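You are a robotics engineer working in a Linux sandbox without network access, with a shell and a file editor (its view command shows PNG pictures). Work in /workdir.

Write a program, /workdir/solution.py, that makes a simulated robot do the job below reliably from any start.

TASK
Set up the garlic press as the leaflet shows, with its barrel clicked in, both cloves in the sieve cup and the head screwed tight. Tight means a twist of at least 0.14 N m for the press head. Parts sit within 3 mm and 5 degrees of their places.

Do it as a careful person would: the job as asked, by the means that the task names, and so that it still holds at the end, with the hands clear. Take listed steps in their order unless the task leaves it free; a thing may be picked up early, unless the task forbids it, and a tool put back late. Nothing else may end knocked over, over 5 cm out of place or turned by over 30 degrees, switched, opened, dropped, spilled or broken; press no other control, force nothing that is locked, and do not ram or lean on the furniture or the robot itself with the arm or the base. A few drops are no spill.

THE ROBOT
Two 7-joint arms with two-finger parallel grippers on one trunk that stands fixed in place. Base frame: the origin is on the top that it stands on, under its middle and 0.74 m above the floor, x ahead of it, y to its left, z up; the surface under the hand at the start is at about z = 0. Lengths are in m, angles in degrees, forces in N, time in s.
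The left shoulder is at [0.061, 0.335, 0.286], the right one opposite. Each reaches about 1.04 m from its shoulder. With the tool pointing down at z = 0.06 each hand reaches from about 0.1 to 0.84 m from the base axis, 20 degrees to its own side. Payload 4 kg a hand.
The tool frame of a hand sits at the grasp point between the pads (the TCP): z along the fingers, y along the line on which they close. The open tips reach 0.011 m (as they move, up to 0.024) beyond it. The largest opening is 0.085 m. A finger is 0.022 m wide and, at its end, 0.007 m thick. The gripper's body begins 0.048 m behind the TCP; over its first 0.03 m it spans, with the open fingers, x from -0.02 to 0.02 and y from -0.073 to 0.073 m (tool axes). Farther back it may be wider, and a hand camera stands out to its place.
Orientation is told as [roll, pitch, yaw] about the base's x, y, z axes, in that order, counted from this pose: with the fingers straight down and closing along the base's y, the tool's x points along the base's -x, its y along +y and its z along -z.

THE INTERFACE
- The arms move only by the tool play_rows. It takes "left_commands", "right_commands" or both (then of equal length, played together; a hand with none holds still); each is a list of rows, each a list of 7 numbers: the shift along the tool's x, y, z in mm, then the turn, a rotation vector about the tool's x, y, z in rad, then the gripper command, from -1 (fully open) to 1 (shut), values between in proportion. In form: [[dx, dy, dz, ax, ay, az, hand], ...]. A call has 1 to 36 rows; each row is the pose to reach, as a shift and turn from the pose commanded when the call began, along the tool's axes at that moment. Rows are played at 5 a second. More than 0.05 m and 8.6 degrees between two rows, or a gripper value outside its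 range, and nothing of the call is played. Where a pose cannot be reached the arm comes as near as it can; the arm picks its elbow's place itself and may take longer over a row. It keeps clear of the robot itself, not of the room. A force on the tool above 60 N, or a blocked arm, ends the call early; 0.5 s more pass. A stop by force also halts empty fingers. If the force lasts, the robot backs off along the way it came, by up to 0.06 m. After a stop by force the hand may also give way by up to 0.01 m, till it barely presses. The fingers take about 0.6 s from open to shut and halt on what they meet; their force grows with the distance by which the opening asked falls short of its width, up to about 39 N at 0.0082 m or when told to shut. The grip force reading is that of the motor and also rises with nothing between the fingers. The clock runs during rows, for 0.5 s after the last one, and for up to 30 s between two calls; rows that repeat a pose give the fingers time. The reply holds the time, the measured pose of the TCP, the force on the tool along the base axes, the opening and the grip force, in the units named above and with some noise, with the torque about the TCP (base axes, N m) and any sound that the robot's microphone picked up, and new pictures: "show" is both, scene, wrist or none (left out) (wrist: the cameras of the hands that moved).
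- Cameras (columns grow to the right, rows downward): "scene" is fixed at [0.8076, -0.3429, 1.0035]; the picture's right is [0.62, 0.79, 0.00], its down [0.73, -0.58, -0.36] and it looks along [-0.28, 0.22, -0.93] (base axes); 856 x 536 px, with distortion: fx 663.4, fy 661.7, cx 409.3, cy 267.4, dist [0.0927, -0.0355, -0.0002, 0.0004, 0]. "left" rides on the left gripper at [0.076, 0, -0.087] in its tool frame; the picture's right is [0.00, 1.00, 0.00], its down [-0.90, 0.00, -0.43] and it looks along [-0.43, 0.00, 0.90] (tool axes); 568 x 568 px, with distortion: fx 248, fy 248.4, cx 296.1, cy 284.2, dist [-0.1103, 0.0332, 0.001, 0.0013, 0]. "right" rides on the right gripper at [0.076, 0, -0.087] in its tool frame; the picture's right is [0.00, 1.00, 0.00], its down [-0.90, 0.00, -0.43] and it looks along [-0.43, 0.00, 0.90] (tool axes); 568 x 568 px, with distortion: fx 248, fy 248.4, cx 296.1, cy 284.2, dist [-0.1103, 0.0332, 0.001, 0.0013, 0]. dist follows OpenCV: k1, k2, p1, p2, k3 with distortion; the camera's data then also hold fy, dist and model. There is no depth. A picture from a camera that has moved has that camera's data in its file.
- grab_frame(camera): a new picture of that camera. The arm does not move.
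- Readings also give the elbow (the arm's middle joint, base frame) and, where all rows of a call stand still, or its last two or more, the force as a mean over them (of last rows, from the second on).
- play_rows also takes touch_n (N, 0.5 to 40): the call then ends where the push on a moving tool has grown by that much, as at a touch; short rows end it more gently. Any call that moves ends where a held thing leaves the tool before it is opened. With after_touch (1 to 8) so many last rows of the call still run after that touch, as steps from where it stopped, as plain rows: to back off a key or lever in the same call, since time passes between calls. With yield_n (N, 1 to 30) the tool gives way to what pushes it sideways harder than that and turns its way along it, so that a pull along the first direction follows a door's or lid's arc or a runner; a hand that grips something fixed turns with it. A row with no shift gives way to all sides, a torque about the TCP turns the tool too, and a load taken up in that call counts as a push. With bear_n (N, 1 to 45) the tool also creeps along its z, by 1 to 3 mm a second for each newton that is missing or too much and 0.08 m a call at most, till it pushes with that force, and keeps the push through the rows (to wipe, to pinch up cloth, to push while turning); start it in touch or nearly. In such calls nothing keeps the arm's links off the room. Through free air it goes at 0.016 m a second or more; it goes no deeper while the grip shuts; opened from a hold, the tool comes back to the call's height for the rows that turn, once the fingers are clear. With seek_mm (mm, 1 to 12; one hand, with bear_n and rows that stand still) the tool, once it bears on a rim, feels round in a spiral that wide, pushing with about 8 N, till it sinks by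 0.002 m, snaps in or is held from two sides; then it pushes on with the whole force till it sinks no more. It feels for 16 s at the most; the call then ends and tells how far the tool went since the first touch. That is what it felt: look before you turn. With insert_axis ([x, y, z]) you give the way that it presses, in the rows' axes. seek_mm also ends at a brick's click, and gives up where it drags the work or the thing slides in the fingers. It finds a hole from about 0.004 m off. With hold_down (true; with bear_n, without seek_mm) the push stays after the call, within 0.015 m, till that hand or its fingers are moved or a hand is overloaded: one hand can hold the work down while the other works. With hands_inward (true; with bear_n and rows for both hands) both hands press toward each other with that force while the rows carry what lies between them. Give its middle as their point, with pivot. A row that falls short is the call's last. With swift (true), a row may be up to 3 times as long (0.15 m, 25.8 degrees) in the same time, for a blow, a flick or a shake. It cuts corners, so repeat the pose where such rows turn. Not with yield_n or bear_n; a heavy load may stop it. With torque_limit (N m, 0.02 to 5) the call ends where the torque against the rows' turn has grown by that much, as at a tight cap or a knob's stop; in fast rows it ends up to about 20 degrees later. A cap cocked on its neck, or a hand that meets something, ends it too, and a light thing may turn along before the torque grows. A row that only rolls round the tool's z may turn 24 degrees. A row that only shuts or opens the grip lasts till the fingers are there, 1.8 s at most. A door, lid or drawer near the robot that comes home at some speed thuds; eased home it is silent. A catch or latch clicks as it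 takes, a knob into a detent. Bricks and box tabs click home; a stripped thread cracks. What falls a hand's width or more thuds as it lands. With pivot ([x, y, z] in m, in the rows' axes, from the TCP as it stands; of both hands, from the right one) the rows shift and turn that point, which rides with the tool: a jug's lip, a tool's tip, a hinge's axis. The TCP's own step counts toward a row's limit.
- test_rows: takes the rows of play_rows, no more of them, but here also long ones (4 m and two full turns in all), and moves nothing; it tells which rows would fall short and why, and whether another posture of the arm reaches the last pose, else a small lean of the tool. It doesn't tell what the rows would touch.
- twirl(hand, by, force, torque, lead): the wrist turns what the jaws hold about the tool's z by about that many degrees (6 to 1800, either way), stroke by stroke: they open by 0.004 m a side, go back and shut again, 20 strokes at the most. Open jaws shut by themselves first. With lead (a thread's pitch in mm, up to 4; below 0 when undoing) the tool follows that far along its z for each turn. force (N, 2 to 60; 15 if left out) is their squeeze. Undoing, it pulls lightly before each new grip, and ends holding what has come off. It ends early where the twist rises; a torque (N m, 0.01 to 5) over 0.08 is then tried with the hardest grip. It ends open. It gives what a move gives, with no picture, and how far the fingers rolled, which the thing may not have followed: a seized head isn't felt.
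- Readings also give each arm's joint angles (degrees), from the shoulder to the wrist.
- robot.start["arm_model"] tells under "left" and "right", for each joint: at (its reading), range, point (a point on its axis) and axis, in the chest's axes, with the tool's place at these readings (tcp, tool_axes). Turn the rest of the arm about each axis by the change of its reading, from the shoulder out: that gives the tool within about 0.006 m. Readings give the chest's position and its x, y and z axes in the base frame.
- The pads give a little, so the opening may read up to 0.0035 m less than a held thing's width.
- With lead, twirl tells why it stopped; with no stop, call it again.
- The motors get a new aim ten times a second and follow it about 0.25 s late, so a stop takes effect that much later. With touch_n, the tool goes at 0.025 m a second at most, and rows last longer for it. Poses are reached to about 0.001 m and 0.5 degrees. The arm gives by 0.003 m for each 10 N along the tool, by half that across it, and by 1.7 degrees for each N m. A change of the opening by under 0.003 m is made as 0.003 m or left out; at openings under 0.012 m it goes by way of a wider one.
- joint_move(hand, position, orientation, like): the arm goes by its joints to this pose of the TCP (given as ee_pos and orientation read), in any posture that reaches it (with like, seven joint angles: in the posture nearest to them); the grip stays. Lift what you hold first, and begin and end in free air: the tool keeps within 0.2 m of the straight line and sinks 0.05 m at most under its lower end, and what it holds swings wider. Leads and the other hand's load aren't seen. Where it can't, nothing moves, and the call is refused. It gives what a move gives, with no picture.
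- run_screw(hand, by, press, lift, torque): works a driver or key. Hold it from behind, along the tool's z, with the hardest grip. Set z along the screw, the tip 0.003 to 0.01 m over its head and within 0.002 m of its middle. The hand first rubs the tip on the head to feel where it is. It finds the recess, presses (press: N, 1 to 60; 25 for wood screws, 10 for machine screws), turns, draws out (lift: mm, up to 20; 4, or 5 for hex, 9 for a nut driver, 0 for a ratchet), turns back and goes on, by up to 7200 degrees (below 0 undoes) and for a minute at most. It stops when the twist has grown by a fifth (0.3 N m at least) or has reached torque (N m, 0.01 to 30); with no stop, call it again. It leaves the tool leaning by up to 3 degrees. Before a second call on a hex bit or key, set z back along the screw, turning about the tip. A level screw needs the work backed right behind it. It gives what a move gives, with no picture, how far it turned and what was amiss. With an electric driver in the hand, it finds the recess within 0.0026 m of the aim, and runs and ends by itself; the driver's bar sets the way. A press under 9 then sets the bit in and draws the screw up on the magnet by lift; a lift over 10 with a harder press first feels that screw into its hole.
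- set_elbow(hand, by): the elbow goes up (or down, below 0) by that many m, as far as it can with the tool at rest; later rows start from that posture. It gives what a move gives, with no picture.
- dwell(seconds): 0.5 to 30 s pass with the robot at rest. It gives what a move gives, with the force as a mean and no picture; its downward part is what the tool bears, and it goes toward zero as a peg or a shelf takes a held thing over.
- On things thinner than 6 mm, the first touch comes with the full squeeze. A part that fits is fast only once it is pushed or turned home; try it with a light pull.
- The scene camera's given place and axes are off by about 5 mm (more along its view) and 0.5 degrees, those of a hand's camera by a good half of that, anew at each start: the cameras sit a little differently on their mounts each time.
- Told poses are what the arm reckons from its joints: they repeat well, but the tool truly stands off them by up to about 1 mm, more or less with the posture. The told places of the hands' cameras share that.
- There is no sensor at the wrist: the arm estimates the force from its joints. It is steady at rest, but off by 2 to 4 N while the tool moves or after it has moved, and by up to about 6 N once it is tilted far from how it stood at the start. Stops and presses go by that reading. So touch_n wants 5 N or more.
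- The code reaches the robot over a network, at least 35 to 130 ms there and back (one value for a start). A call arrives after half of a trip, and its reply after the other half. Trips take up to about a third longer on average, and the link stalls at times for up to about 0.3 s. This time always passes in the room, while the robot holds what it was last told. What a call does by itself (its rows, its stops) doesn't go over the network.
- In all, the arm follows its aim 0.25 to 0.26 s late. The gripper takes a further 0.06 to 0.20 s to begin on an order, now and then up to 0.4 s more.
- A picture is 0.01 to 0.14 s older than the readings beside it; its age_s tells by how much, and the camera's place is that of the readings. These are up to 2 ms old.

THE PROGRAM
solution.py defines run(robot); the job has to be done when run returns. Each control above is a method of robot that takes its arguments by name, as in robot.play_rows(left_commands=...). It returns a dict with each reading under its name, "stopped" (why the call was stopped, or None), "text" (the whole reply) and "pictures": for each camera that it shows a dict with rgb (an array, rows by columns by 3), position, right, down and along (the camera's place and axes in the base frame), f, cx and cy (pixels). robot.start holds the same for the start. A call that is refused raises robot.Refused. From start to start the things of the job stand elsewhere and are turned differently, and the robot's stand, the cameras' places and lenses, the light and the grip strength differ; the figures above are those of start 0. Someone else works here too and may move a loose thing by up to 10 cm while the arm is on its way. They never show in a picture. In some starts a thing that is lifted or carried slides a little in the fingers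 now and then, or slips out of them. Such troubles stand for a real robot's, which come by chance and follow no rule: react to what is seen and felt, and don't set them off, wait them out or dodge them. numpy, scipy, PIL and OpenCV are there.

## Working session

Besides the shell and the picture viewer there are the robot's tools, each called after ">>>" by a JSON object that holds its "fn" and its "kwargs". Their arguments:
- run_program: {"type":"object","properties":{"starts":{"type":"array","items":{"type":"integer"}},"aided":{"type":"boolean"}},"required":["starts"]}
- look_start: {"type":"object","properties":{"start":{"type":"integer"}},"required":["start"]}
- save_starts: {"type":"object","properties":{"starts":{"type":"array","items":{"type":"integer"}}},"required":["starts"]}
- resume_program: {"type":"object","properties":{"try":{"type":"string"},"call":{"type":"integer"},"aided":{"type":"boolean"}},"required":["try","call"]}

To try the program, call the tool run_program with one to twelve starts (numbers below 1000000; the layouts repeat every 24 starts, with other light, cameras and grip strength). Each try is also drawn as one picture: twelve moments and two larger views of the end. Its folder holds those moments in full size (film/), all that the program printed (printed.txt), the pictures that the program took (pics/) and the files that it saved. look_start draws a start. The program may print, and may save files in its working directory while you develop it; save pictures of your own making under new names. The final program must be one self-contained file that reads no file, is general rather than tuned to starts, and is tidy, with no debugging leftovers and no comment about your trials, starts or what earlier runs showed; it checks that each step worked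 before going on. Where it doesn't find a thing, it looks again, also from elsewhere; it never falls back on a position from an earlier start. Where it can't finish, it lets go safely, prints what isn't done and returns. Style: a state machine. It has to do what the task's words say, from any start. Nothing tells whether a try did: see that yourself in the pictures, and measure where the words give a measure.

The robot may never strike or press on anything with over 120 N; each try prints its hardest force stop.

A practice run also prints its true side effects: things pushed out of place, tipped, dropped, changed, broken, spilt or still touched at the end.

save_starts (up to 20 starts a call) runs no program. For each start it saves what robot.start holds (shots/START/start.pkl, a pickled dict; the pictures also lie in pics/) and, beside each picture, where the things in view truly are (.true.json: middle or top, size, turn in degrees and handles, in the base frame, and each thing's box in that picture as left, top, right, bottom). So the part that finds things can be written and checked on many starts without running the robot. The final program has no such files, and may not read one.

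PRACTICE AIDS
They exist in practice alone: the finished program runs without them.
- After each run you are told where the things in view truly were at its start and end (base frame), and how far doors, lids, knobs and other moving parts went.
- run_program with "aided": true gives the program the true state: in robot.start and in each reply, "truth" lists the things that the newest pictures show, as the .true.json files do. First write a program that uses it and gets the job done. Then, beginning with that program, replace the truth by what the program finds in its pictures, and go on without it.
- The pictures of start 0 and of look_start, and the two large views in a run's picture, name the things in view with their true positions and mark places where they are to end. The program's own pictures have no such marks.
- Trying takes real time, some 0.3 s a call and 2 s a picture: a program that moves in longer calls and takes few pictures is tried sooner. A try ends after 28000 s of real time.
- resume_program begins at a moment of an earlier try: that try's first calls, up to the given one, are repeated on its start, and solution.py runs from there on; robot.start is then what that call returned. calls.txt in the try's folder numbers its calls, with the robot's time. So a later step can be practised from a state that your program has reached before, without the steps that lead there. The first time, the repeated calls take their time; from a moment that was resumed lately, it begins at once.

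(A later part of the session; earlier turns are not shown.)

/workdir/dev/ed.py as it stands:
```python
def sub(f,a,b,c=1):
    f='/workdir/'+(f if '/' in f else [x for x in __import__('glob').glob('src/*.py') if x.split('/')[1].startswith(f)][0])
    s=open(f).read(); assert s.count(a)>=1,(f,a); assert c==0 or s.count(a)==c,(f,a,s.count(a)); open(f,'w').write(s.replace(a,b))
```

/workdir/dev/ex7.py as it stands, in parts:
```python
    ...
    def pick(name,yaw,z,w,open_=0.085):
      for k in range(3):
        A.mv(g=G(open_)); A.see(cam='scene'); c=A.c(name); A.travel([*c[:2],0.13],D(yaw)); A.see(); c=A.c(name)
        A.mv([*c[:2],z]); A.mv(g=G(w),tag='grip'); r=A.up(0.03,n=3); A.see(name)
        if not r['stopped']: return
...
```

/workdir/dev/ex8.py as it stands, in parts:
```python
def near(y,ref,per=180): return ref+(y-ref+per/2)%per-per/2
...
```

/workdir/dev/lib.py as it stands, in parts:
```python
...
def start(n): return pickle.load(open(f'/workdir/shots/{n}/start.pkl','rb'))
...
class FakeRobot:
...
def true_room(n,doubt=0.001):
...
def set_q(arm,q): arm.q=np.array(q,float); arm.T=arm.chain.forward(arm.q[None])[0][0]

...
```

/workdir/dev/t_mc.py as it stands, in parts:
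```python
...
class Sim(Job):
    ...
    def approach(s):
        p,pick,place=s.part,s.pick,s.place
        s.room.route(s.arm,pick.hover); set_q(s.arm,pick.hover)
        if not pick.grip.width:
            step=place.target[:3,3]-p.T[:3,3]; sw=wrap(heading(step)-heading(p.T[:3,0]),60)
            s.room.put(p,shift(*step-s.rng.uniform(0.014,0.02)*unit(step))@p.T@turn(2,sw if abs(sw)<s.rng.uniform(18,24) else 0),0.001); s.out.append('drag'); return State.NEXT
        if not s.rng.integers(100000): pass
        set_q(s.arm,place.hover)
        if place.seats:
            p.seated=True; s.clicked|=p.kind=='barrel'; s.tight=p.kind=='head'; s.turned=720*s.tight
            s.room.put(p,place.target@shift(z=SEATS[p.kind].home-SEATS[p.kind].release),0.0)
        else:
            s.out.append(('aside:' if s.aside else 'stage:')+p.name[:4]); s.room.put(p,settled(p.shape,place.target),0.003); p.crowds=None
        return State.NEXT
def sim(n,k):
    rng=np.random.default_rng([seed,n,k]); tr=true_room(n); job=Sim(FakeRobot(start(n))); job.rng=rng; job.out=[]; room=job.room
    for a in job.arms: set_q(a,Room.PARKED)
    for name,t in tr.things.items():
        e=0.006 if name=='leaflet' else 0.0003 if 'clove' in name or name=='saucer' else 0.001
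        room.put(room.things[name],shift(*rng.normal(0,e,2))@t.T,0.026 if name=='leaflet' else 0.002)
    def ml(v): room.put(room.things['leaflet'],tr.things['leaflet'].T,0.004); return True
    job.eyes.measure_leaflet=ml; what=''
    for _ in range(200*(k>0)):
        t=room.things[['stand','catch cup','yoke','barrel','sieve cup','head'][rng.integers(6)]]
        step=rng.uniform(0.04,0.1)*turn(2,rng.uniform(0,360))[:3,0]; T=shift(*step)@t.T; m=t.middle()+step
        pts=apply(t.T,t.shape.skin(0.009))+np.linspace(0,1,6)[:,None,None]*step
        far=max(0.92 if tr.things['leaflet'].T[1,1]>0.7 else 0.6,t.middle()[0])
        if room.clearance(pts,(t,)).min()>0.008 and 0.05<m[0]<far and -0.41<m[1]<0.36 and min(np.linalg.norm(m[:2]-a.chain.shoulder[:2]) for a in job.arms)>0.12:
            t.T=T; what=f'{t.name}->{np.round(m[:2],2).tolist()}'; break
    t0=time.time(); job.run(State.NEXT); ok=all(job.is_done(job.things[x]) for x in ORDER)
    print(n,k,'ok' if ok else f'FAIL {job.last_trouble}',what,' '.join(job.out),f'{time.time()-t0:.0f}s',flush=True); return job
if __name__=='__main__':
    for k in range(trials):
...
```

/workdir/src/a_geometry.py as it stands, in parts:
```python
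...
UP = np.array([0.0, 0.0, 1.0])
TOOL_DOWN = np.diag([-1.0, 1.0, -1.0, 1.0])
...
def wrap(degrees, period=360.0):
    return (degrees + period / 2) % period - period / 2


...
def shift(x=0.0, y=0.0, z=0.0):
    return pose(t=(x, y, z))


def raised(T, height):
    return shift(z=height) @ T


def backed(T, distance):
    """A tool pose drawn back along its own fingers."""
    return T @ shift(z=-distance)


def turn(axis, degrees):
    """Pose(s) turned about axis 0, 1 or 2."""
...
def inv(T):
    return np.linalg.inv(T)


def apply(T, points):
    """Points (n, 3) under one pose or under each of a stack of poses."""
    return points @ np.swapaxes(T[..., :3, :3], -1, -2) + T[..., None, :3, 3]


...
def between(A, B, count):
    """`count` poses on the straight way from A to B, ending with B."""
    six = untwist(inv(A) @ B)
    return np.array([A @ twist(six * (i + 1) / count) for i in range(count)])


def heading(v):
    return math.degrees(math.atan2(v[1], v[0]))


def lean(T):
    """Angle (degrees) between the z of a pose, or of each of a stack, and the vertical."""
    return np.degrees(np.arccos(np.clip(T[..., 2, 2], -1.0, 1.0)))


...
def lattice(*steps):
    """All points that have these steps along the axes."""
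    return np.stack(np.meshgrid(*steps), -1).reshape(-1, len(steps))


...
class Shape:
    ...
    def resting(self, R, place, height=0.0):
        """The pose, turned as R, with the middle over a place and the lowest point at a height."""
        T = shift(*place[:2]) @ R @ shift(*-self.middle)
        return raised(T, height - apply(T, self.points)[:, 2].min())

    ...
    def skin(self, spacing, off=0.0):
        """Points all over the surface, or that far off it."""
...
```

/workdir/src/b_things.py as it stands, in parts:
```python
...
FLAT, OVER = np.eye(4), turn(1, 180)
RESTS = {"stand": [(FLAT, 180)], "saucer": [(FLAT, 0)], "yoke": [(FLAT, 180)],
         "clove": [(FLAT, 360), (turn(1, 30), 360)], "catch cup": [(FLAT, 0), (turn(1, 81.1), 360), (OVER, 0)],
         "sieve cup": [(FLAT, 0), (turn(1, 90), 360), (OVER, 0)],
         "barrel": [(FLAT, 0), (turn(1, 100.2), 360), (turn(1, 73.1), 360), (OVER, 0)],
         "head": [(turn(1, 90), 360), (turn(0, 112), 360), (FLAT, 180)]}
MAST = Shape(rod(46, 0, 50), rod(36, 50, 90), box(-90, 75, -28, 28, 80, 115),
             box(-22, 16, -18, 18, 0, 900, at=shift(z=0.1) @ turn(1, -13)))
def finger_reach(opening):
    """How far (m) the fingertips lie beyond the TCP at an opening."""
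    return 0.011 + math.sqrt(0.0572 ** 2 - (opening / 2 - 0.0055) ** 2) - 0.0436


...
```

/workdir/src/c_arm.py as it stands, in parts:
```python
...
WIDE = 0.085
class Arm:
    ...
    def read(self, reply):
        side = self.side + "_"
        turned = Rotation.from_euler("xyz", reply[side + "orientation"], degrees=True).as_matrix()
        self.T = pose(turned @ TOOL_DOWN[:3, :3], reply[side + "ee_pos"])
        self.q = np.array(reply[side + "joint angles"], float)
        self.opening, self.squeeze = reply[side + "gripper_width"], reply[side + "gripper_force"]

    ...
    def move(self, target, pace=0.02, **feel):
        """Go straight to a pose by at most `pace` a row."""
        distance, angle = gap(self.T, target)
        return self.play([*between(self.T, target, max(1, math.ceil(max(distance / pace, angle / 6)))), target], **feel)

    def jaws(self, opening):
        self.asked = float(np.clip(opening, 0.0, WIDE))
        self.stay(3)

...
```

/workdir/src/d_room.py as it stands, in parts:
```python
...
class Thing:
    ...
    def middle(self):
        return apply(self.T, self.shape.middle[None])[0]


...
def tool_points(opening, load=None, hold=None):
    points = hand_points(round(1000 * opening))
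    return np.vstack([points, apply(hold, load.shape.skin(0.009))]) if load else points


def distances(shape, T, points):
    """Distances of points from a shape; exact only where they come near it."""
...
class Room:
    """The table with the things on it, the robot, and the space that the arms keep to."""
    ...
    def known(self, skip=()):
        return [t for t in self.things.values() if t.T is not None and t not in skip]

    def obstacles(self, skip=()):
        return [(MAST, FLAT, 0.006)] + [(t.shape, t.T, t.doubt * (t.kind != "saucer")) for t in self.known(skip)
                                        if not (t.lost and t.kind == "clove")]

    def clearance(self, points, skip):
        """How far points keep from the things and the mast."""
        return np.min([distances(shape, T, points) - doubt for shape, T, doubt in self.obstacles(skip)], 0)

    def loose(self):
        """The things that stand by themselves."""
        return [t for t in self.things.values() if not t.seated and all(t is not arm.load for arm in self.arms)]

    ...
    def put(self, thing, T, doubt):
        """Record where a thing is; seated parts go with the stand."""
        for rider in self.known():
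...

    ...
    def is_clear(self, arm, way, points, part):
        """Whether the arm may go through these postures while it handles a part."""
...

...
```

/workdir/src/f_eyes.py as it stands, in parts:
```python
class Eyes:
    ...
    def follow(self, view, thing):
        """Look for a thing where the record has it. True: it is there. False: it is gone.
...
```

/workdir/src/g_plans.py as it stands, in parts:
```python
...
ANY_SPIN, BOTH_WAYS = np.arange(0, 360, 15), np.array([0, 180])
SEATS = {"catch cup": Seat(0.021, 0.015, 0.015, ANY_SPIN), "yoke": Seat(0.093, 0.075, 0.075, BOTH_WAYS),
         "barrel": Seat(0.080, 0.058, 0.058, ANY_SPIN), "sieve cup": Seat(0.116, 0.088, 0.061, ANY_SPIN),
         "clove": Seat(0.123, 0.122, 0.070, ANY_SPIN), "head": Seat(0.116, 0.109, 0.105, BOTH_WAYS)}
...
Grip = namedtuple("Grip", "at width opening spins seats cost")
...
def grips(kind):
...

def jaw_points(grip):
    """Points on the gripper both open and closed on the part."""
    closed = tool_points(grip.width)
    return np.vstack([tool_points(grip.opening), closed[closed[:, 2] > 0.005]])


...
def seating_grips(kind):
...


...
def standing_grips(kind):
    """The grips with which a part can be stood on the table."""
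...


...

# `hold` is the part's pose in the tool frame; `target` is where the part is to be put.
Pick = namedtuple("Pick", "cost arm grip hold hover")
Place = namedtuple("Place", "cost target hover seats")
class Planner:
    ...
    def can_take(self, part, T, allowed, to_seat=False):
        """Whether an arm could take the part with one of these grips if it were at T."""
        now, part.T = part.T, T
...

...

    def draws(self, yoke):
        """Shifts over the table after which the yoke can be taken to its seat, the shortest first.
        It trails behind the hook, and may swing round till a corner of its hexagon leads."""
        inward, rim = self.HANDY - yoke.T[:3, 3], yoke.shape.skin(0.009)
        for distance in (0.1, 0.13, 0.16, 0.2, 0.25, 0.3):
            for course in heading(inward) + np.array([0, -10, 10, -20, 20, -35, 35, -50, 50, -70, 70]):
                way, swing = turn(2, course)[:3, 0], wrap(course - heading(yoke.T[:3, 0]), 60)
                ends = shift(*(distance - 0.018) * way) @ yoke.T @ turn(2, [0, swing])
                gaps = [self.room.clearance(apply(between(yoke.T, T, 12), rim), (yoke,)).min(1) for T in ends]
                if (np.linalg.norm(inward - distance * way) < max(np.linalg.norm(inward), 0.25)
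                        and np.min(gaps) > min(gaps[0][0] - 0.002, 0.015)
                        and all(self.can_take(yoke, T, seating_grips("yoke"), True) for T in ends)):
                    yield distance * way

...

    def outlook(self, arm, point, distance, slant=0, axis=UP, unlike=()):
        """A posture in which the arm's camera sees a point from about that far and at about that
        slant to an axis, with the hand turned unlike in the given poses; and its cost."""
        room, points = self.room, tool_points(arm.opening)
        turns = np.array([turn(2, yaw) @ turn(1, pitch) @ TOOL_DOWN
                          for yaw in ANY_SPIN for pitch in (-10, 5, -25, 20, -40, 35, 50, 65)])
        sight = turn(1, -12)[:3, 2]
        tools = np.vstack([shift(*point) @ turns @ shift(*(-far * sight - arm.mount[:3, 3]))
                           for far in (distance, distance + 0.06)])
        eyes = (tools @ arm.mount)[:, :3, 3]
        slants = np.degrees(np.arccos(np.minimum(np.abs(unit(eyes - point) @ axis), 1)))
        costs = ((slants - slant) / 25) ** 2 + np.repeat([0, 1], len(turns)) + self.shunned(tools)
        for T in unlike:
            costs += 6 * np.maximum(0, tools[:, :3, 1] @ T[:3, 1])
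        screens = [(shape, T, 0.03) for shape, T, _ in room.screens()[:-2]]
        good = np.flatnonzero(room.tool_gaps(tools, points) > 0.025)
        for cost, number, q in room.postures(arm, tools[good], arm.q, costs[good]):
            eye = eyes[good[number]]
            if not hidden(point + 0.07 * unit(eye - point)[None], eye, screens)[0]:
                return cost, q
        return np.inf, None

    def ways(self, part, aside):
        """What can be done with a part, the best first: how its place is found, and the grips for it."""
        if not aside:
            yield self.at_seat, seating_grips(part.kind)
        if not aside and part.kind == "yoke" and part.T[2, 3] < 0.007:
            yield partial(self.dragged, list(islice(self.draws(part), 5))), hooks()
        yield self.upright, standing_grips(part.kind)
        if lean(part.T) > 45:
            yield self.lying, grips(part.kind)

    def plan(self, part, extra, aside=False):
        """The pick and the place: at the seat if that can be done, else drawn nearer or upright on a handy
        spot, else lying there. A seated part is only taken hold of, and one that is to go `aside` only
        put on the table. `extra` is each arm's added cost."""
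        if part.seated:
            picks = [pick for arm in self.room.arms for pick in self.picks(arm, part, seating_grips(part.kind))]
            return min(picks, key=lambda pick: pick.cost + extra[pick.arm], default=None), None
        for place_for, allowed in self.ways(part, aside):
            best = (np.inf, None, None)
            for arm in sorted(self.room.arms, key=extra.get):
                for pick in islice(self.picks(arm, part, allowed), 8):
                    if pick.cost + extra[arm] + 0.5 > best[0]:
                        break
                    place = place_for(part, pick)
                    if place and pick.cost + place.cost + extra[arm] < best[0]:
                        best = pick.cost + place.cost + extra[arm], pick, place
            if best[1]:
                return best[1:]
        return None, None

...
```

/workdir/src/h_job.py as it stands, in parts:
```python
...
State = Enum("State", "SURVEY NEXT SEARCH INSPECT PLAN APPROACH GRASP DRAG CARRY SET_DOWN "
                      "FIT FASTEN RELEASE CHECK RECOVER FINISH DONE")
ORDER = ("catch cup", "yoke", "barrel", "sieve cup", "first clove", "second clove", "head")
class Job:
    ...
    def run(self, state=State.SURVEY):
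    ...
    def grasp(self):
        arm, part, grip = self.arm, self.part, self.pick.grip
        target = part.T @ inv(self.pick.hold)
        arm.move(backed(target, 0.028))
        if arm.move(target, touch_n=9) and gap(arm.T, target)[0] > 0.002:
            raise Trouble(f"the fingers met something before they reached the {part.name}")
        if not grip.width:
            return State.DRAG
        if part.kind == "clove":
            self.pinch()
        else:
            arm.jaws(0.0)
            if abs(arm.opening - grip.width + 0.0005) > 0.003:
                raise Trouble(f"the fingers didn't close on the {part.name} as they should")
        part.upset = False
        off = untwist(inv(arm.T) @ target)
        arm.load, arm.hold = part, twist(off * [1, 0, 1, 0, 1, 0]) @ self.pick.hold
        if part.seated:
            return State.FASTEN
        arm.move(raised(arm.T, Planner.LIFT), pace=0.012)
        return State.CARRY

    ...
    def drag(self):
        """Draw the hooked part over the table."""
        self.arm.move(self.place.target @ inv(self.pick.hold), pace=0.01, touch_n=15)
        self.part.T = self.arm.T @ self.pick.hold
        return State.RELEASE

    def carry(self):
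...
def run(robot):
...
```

```bash
cd /workdir && cat > dev/t_fall.py <<'E'
# MC of fallen parts: t_fall.py SEED TRIALS [layouts]
from t_mc import *
def fallen(n,k,name):
    rng=np.random.default_rng([seed,n,k,ORDER.index(name)]); tr=true_room(n); job=Sim(FakeRobot(start(n))); job.rng=rng; job.out=[]; room=job.room
    for a in job.arms: set_q(a,Room.PARKED); a.calibrated=True
    for nm,t in tr.things.items(): room.put(room.things[nm],t.T,0.026 if nm=='leaflet' else 0.002)
    def ml(v): room.put(room.things['leaflet'],tr.things['leaflet'].T,0.004); return True
    job.eyes.measure_leaflet=ml; job.clicked=ORDER.index(name)>2
    for nm in ORDER[:ORDER.index(name)]:
        t=room.things[nm]; t.seated=True; room.put(t,job.stand.T@shift(z=SEATS[t.kind].home),0.0)
    t=room.things[name]; A=tr.things['leaflet'].T[1,1]>0.7; p0=t.middle()
    R=turn(2,rng.uniform(0,360))@RESTS[t.kind][rng.integers(len(RESTS[t.kind]))][0]
    def free(T):
        pts=apply(T,t.shape.skin(0.009))
        return min(distances(s,U,pts).min() for s,U,_ in room.obstacles((t,)))>0.0005 and min(np.linalg.norm(pts[:,:2]-a.chain.shoulder[:2],axis=1).min() for a in job.arms)>0.048
    for _ in range(100):
        step=rng.normal(0,0.07,3)*[1,1,0]; T=None
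        for s in np.linspace(0.0,1,40):
            U=t.shape.resting(R,p0+s*step)
            if free(U): T=U
            elif T is not None: break
        if T is None: continue
        m=apply(T,t.shape.middle[None])[0]
        if -0.08<m[0]<(1.15 if A else 0.75) and (-0.41 if A else -0.62)<m[1]<0.44: break
    room.put(t,T,0.001); t.upset=True
    job.is_done=lambda p: p.seated or (ORDER.index(p.name)>ORDER.index(name) and t.seated)
    return job,t
if __name__=='__main__':
  for k in range(trials):
    for n in lay:
      for name in ('catch cup','barrel','sieve cup','head','head'):
        job,t=fallen(n,k*2+(name=='head' and last=='head'),name); last=name; m=t.middle(); ln=lean(t.T); job.PATIENCE=10
        r=min(np.linalg.norm(m[:2]-a.chain.shoulder[:2]) for a in job.arms); near=min((distances(o.shape,o.T,apply(t.T,t.shape.skin(0.009))).min(),o.name) for o in job.room.known((t,)))
        t0=time.time(); job.run(State.NEXT)
        print(n,k,name,'ok' if t.seated else 'FAIL',np.round(m[:2],2).tolist(),f'lean{ln:.0f} r{r:.2f} near {near[1]} {near[0]*1000:.0f} mast {distances(MAST,FLAT,m[None])[0]:.2f}',' '.join(job.out[:6]),f'{time.time()-t0:.0f}s',flush=True)
E
export OMP_NUM_THREADS=1 OPENBLAS_NUM_THREADS=1; (dev/py dev/t_fall.py 1 2 > tmp/f1.txt 2>&1 &); timeout 570 dev/py dev/t_fall.py 2 2 > tmp/f2.txt 2>&1; wc -l tmp/f?.txt; grep -hE 'FAIL|Error' tmp/f?.txt | cut -c1-130
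```

```text
  189 tmp/f1.txt
  240 tmp/f2.txt
  429 total
2 0 head FAIL [0.09, -0.49] lean90 r0.16 near stand 344 mast 0.45 !head !head !head 1s
4 0 catch cup FAIL [0.04, 0.06] lean81 r0.27 near stand 90 mast 0.03 !catc !catc !catc 5s
9 0 barrel FAIL [0.05, -0.05] lean0 r0.28 near stand 104 mast 0.03 !barr !barr !barr 9s
12 0 head FAIL [-0.04, -0.3] lean112 r0.10 near stand 384 mast 0.25 !head !head !head 2s
12 0 head FAIL [-0.08, -0.25] lean90 r0.15 near stand 382 mast 0.21 !head !head !head !head !head 41s
13 0 head FAIL [0.96, -0.1] lean112 r0.93 near leaflet 189 mast 0.88 !head !head !head 0s
13 0 head FAIL [0.99, 0.02] lean90 r0.98 near leaflet 170 mast 0.91 !head !head !head 0s
14 0 sieve cup FAIL [0.8, -0.12] lean90 r0.76 near stand 9 mast 0.73 !siev !siev aside:head !siev 3s
1 0 head FAIL [0.54, -0.23] lean0 r0.50 near stand 12 mast 0.50 !head !head !head 0s
2 0 sieve cup FAIL [0.09, -0.27] lean0 r0.07 near stand 129 mast 0.22 !siev !siev aside:head !siev 14s
2 0 head FAIL [0.02, -0.5] lean112 r0.17 near stand 348 mast 0.45 !head !head !head 2s
3 0 head FAIL [1.03, -0.37] lean90 r0.97 near stand 367 mast 1.01 !head !head !head 0s
3 0 head FAIL [1.05, -0.21] lean0 r1.00 near stand 382 mast 0.99 !head !head !head 0s
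4 0 catch cup FAIL [0.05, 0.06] lean81 r0.27 near stand 92 mast 0.03 !catc !catc !catc 5s
4 0 head FAIL [0.14, -0.32] lean90 r0.08 near stand 206 mast 0.28 !head !head !head 2s
10 0 head FAIL [0.04, -0.25] lean0 r0.08 near stand 153 mast 0.21 !head !head !head 1s
13 0 head FAIL [1.05, -0.08] lean90 r1.02 near leaflet 278 mast 0.98 !head !head !head 0s
20 0 head FAIL [0.99, -0.02] lean90 r0.98 near leaflet 205 mast 0.92 !head !head !head 0s
21 0 head FAIL [0.98, 0.02] lean90 r0.97 near leaflet 133 mast 0.90 !head !head !head 0s
22 0 head FAIL [0.16, 0.0] lean0 r0.34 near stand 4 mast 0.10 !head !head !head 0s
1 1 head FAIL [0.54, -0.23] lean0 r0.49 near stand 4 mast 0.50 !head !head !head 0s
2 1 barrel FAIL [-0.04, -0.31] lean100 r0.10 near sieve cup 107 mast 0.27 !barr !barr aside:siev !barr 11s
2 1 sieve cup FAIL [0.07, -0.26] lean90 r0.07 near stand 129 mast 0.21 !siev !siev !siev 5s
3 1 head FAIL [0.98, -0.22] lean0 r0.93 near stand 310 mast 0.92 !head !head !head 0s
12 1 head FAIL [0.03, -0.26] lean0 r0.08 near stand 323 mast 0.22 !head !head !head 0s
20 1 head FAIL [1.02, -0.09] lean90 r0.99 near leaflet 278 mast 0.94 !head !head !head 0s
21 1 head FAIL [1.05, 0.06] lean90 r1.02 near leaflet 182 mast 0.97 !head !head !head 0s
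```

```bash
cd /workdir; cp -r src tmp/src_before_rough; cat > tmp/t2.py <<'E'
from ed import sub
s=open('src/g_plans.py').read()
a=s.index('    def draws(self'); b=s.index('    def outlook(self')
s=s[:a]+'''    def draws(self, part):
        """Shifts over the table after which a part can be taken properly, the shortest first.
        The yoke trails behind the hook, and may swing round till a corner of its hexagon leads."""
        room, hooked = self.room, part.kind == "yoke"
        inward, rim = self.HANDY - part.middle(), part.shape.skin(0.009)
        then = seating_grips(part.kind) if hooked else standing_grips(part.kind) if lean(part.T) < 45 else grips(part.kind)
        for distance in (0.1, 0.13, 0.16, 0.2, 0.25, 0.3):
            for course in heading(inward) + np.array([0, -10, 10, -20, 20, -35, 35, -50, 50, -70, 70, -90, 90]):
                way, swings = turn(2, course)[:3, 0], [0] + [wrap(course - heading(part.T[:3, 0]), 60)] * hooked
                ends = shift(*(distance - 0.018) * way) @ part.T @ turn(2, swings)
                gaps = np.min([room.sliding_gaps(apply(between(part.T, T, 12), rim), part) for T in ends], 0)
                at_first = room.sliding_gaps(apply(part.T, rim), part)
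                if (np.linalg.norm(inward - distance * way) < max(np.linalg.norm(inward) + 0.02, 0.25)
                        and gaps.min() > min(at_first - 0.002, 0.015)
                        and all(self.can_take(part, T, then, hooked) for T in ends)):
                    yield distance * way

    def dragged(self, draws, part, pick):
        """The first of the draws that the arm can make with this hold on the part."""
        arm, tool = pick.arm, part.T @ inv(pick.hold)
        for step in draws:
            end = shift(*step) @ tool
            way = arm.chain.follow(pick.hover, tool, end, backed(end, 0.06))
            if self.room.is_clear(arm, way, jaw_points(pick.grip), part):
                return Place(10 * np.linalg.norm(step), shift(*step) @ part.T, None, False)
        return None

'''+s[b:]
open('src/g_plans.py','w').write(s)
sub('g','''        if lean(part.T) > 45:
            yield self.lying, grips(part.kind)

''','''        if lean(part.T) > 45:
            yield self.lying, grips(part.kind)
        if not aside and part.kind not in ("yoke", "clove"):
            yield partial(self.dragged, list(islice(self.draws(part), 12))), list(rough_grips(part))

''')
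sub('g','''def jaw_points(grip):''','''def rough_grips(part):
    """Ways to shut the fingers round a part however it lies: good enough to draw it over the table."""
    skin = apply(part.T, part.shape.skin(0.004))
    for yaw, tilt in lattice(ANY_SPIN, (0, -25, 25, -45, 45, -60, 60, -72, 72)):
        tips = shift(*skin.mean(0)) @ turn(2, yaw) @ turn(1, tilt) @ TOOL_DOWN @ shift(z=0.006)
        local = apply(inv(tips), skin)
        local = local[(np.abs(local[:, 0]) < 0.012) & (local[:, 2] < 0)]
        low, high = local[:, 1].min(), local[:, 1].max()
        askew = local[local[:, 1] > high - 0.0015].mean(0) - local[local[:, 1] < low + 0.0015].mean(0)
        tool = backed(tips @ shift(y=(low + high) / 2), finger_reach(high - low))
        opening = min(high - low + 0.014, WIDE)
        points = np.vstack([tool_points(opening) - z * UP for z in (0, 0.015, 0.03)])
        if distances(part.shape, part.T, apply(tool, points)).min() > 0.002:
            yield Grip(inv(part.T) @ tool, high - low, opening, np.zeros(1), False, 150 * math.hypot(*askew[::2]))


def jaw_points(grip):''')
sub('g','''# `hold` is the part's pose in the tool frame; `target` is where the part is to be put.
''','''# `hold` is the part's pose in the tool frame; `target` is where the part is to be put. `hover` is the
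# arm's posture before it goes down; a place that the part is drawn to has none.
''')
sub('g','''        """The pick and the place: at the seat if that can be done, else drawn nearer or upright on a handy
        spot, else lying there. A seated''','''        """The pick and the place: at the seat if that can be done, else upright on a handy spot, else lying
        there, else drawn to where it can be taken. A seated''')
sub('g',''' A seated part is only taken hold of, and one that is to go `aside` only
        put on the table. `extra` is each arm's added cost."""''',''' A seated part is only taken hold of, and one that is to go
        `aside` only put on the table. `extra` is each arm's added cost."""''')
sub('d','''    def loose(self):''','''    def sliding_gaps(self, points, part):
        """How far each set of a part's points keeps from the other things and from the robot's feet."""
        feet = [np.linalg.norm(points[..., :2] - arm.chain.shoulder[:2], axis=-1) - 0.047 for arm in self.arms]
        return np.min([self.clearance(points, (part,)), *feet], 0).min(-1)

    def loose(self):''')
sub('h','''        if not grip.width:
            return State.DRAG
''','''        if self.place and self.place.hover is None:
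            return State.DRAG
''')
sub('h','''        """Draw the hooked part over the table."""
        self.arm.move(self.place.target @ inv(self.pick.hold), pace=0.01, touch_n=15)
        self.part.T = self.arm.T @ self.pick.hold
        return State.RELEASE
''','''        """Draw the part over the table, hooked or held anyhow."""
        arm, part, end = self.arm, self.part, self.place.target @ inv(self.pick.hold)
        if self.pick.grip.width:
            arm.jaws(0.0)
            part.upset, end = True, raised(end, 0.002)
        arm.move(end, pace=0.01, touch_n=15)
        part.T = arm.T @ self.pick.hold
        return State.RELEASE
''')
sub('dev/t_mc.py','''        if not s.rng.integers(100000): pass
''','''        if place.hover is None:
            s.room.put(p,place.target,0.001); s.out.append(f'rough:{pick.arm.side[0]}{180-lean(p.T@inv(pick.hold)):.0f}w{1000*pick.grip.width:.0f}c{pick.grip.cost:.1f}'); return State.NEXT
''')
E
dev/py tmp/t2.py; cat > dev/t_refall.py <<'E'
# re-run the failed cases of t_fall outputs: t_refall.py SEED 0 FILE
import sys; f=sys.argv.pop()
from t_fall import *
for l in open(f):
    if 'FAIL' not in l: continue
    w=l.split(); n,k=int(w[0]),int(w[1]); name=' '.join(w[2:w.index('FAIL')])
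    for kk in (2*k,2*k+1):
        job,t=fallen(n,kk,name)
        if str(np.round(t.middle()[:2],2).tolist()) in l:
            job.PATIENCE=10; t0=time.time(); job.run(State.NEXT)
            print('ok  ' if t.seated else 'FAIL',l[:l.index('!')].replace('FAIL',''),' '.join(job.out[:6]),f'{time.time()-t0:.0f}s',flush=True)
E
export OMP_NUM_THREADS=1 OPENBLAS_NUM_THREADS=1; (timeout 560 dev/py dev/t_refall.py 1 0 tmp/f1.txt > tmp/r1.txt 2>&1 &); timeout 560 dev/py dev/t_refall.py 2 0 tmp/f2.txt > tmp/r2.txt 2>&1; sleep 60; cat tmp/r?.txt | cut -c1-150
```

```text
ok   2 0 head  [0.09, -0.49] lean90 r0.16 near stand 344 mast 0.45  rough:r45w51c1.0 stage:head stage:head 11s
ok   4 0 catch cup  [0.04, 0.06] lean81 r0.27 near stand 90 mast 0.03  rough:r25w32c1.9 stage:catc 5s
ok   9 0 barrel  [0.05, -0.05] lean0 r0.28 near stand 104 mast 0.03  rough:l25w57c0.2 4s
FAIL 12 0 head  [-0.04, -0.3] lean112 r0.10 near stand 384 mast 0.25  !head !head !head 17s
FAIL 12 0 head  [-0.08, -0.25] lean90 r0.15 near stand 382 mast 0.21  !head !head !head !head !head 33s
ok   13 0 head  [0.96, -0.1] lean112 r0.93 near leaflet 189 mast 0.88  rough:r45w68c0.5 stage:head 3s
ok   13 0 head  [0.99, 0.02] lean90 r0.98 near leaflet 170 mast 0.91  rough:r60w49c0.9 stage:head 2s
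FAIL 14 0 sieve cup  [0.8, -0.12] lean90 r0.76 near stand 9 mast 0.73  !siev !siev aside:head !siev 10s
FAIL 20 1 head  [0.83, 0.17] lean0 r0.79 near leaflet 13 mast 0.77  !head !head !head 4s
FAIL 21 1 head  [1.03, -0.04] lean0 r1.01 near leaflet 222 mast 0.95  !head !head !head 5s
ok   1 0 head  [0.54, -0.23] lean0 r0.50 near stand 12 mast 0.50  rough:r0w25c0.2 5s
FAIL 2 0 sieve cup  [0.09, -0.27] lean0 r0.07 near stand 129 mast 0.22  !siev !siev aside:head !siev 26s
ok   2 0 head  [0.02, -0.5] lean112 r0.17 near stand 348 mast 0.45  rough:r45w50c1.2 stage:head 12s
ok   3 0 head  [1.03, -0.37] lean90 r0.97 near stand 367 mast 1.01  rough:r45w50c0.5 stage:head stage:head 4s
ok   3 0 head  [1.05, -0.21] lean0 r1.00 near stand 382 mast 0.99  rough:r60w54c0.0 stage:head 1s
ok   4 0 catch cup  [0.05, 0.06] lean81 r0.27 near stand 92 mast 0.03  rough:r45w59c0.8 stage:catc 5s
ok   4 0 head  [0.14, -0.32] lean90 r0.08 near stand 206 mast 0.28  rough:r45w71c0.2 stage:head 4s
FAIL 10 0 head  [0.04, -0.25] lean0 r0.08 near stand 153 mast 0.21  !head !head !head 8s
FAIL 13 0 head  [1.05, -0.08] lean90 r1.02 near leaflet 278 mast 0.98  !head !head !head 7s
ok   20 0 head  [0.99, -0.02] lean90 r0.98 near leaflet 205 mast 0.92  rough:r60w73c3.7 stage:head 3s
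ok   21 0 head  [0.98, 0.02] lean90 r0.97 near leaflet 133 mast 0.90  rough:l60w74c1.6 stage:head 3s
FAIL 22 0 head  [0.16, 0.0] lean0 r0.34 near stand 4 mast 0.10  !head !head !head 5s
ok   1 1 head  [0.54, -0.23] lean0 r0.49 near stand 4 mast 0.50  rough:r0w25c0.0 2s
FAIL 2 1 barrel  [-0.04, -0.31] lean100 r0.10 near sieve cup 107 mast 0.27  !barr !barr aside:siev !barr 25s
FAIL 2 1 sieve cup  [0.07, -0.26] lean90 r0.07 near stand 129 mast 0.21  !siev !siev !siev 21s
ok   3 1 head  [0.98, -0.22] lean0 r0.93 near stand 310 mast 0.92  rough:r45w54c0.0 stage:head 1s
FAIL 12 1 head  [0.03, -0.26] lean0 r0.08 near stand 323 mast 0.22  !head !head !head 6s
ok   20 1 head  [1.02, -0.09] lean90 r0.99 near leaflet 278 mast 0.94  rough:r60w42c4.5 stage:head 2s
FAIL 21 1 head  [1.05, 0.06] lean90 r1.02 near leaflet 182 mast 0.97  !head !head !head 10s
```

```bash
cd /workdir; ls; wc -l src/*.py; awk 'length>120 {print FILENAME": "FNR": "length}' src/*.py
```

```text
dev
pics
runs
shots
solution.py
src
start0
tmp
   290 src/a_geometry.py
    72 src/b_things.py
   201 src/c_arm.py
   302 src/d_room.py
   300 src/e_vision.py
   172 src/f_eyes.py
   331 src/g_plans.py
   503 src/h_job.py
  2171 total
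src/g_plans.py: 243: 123
```

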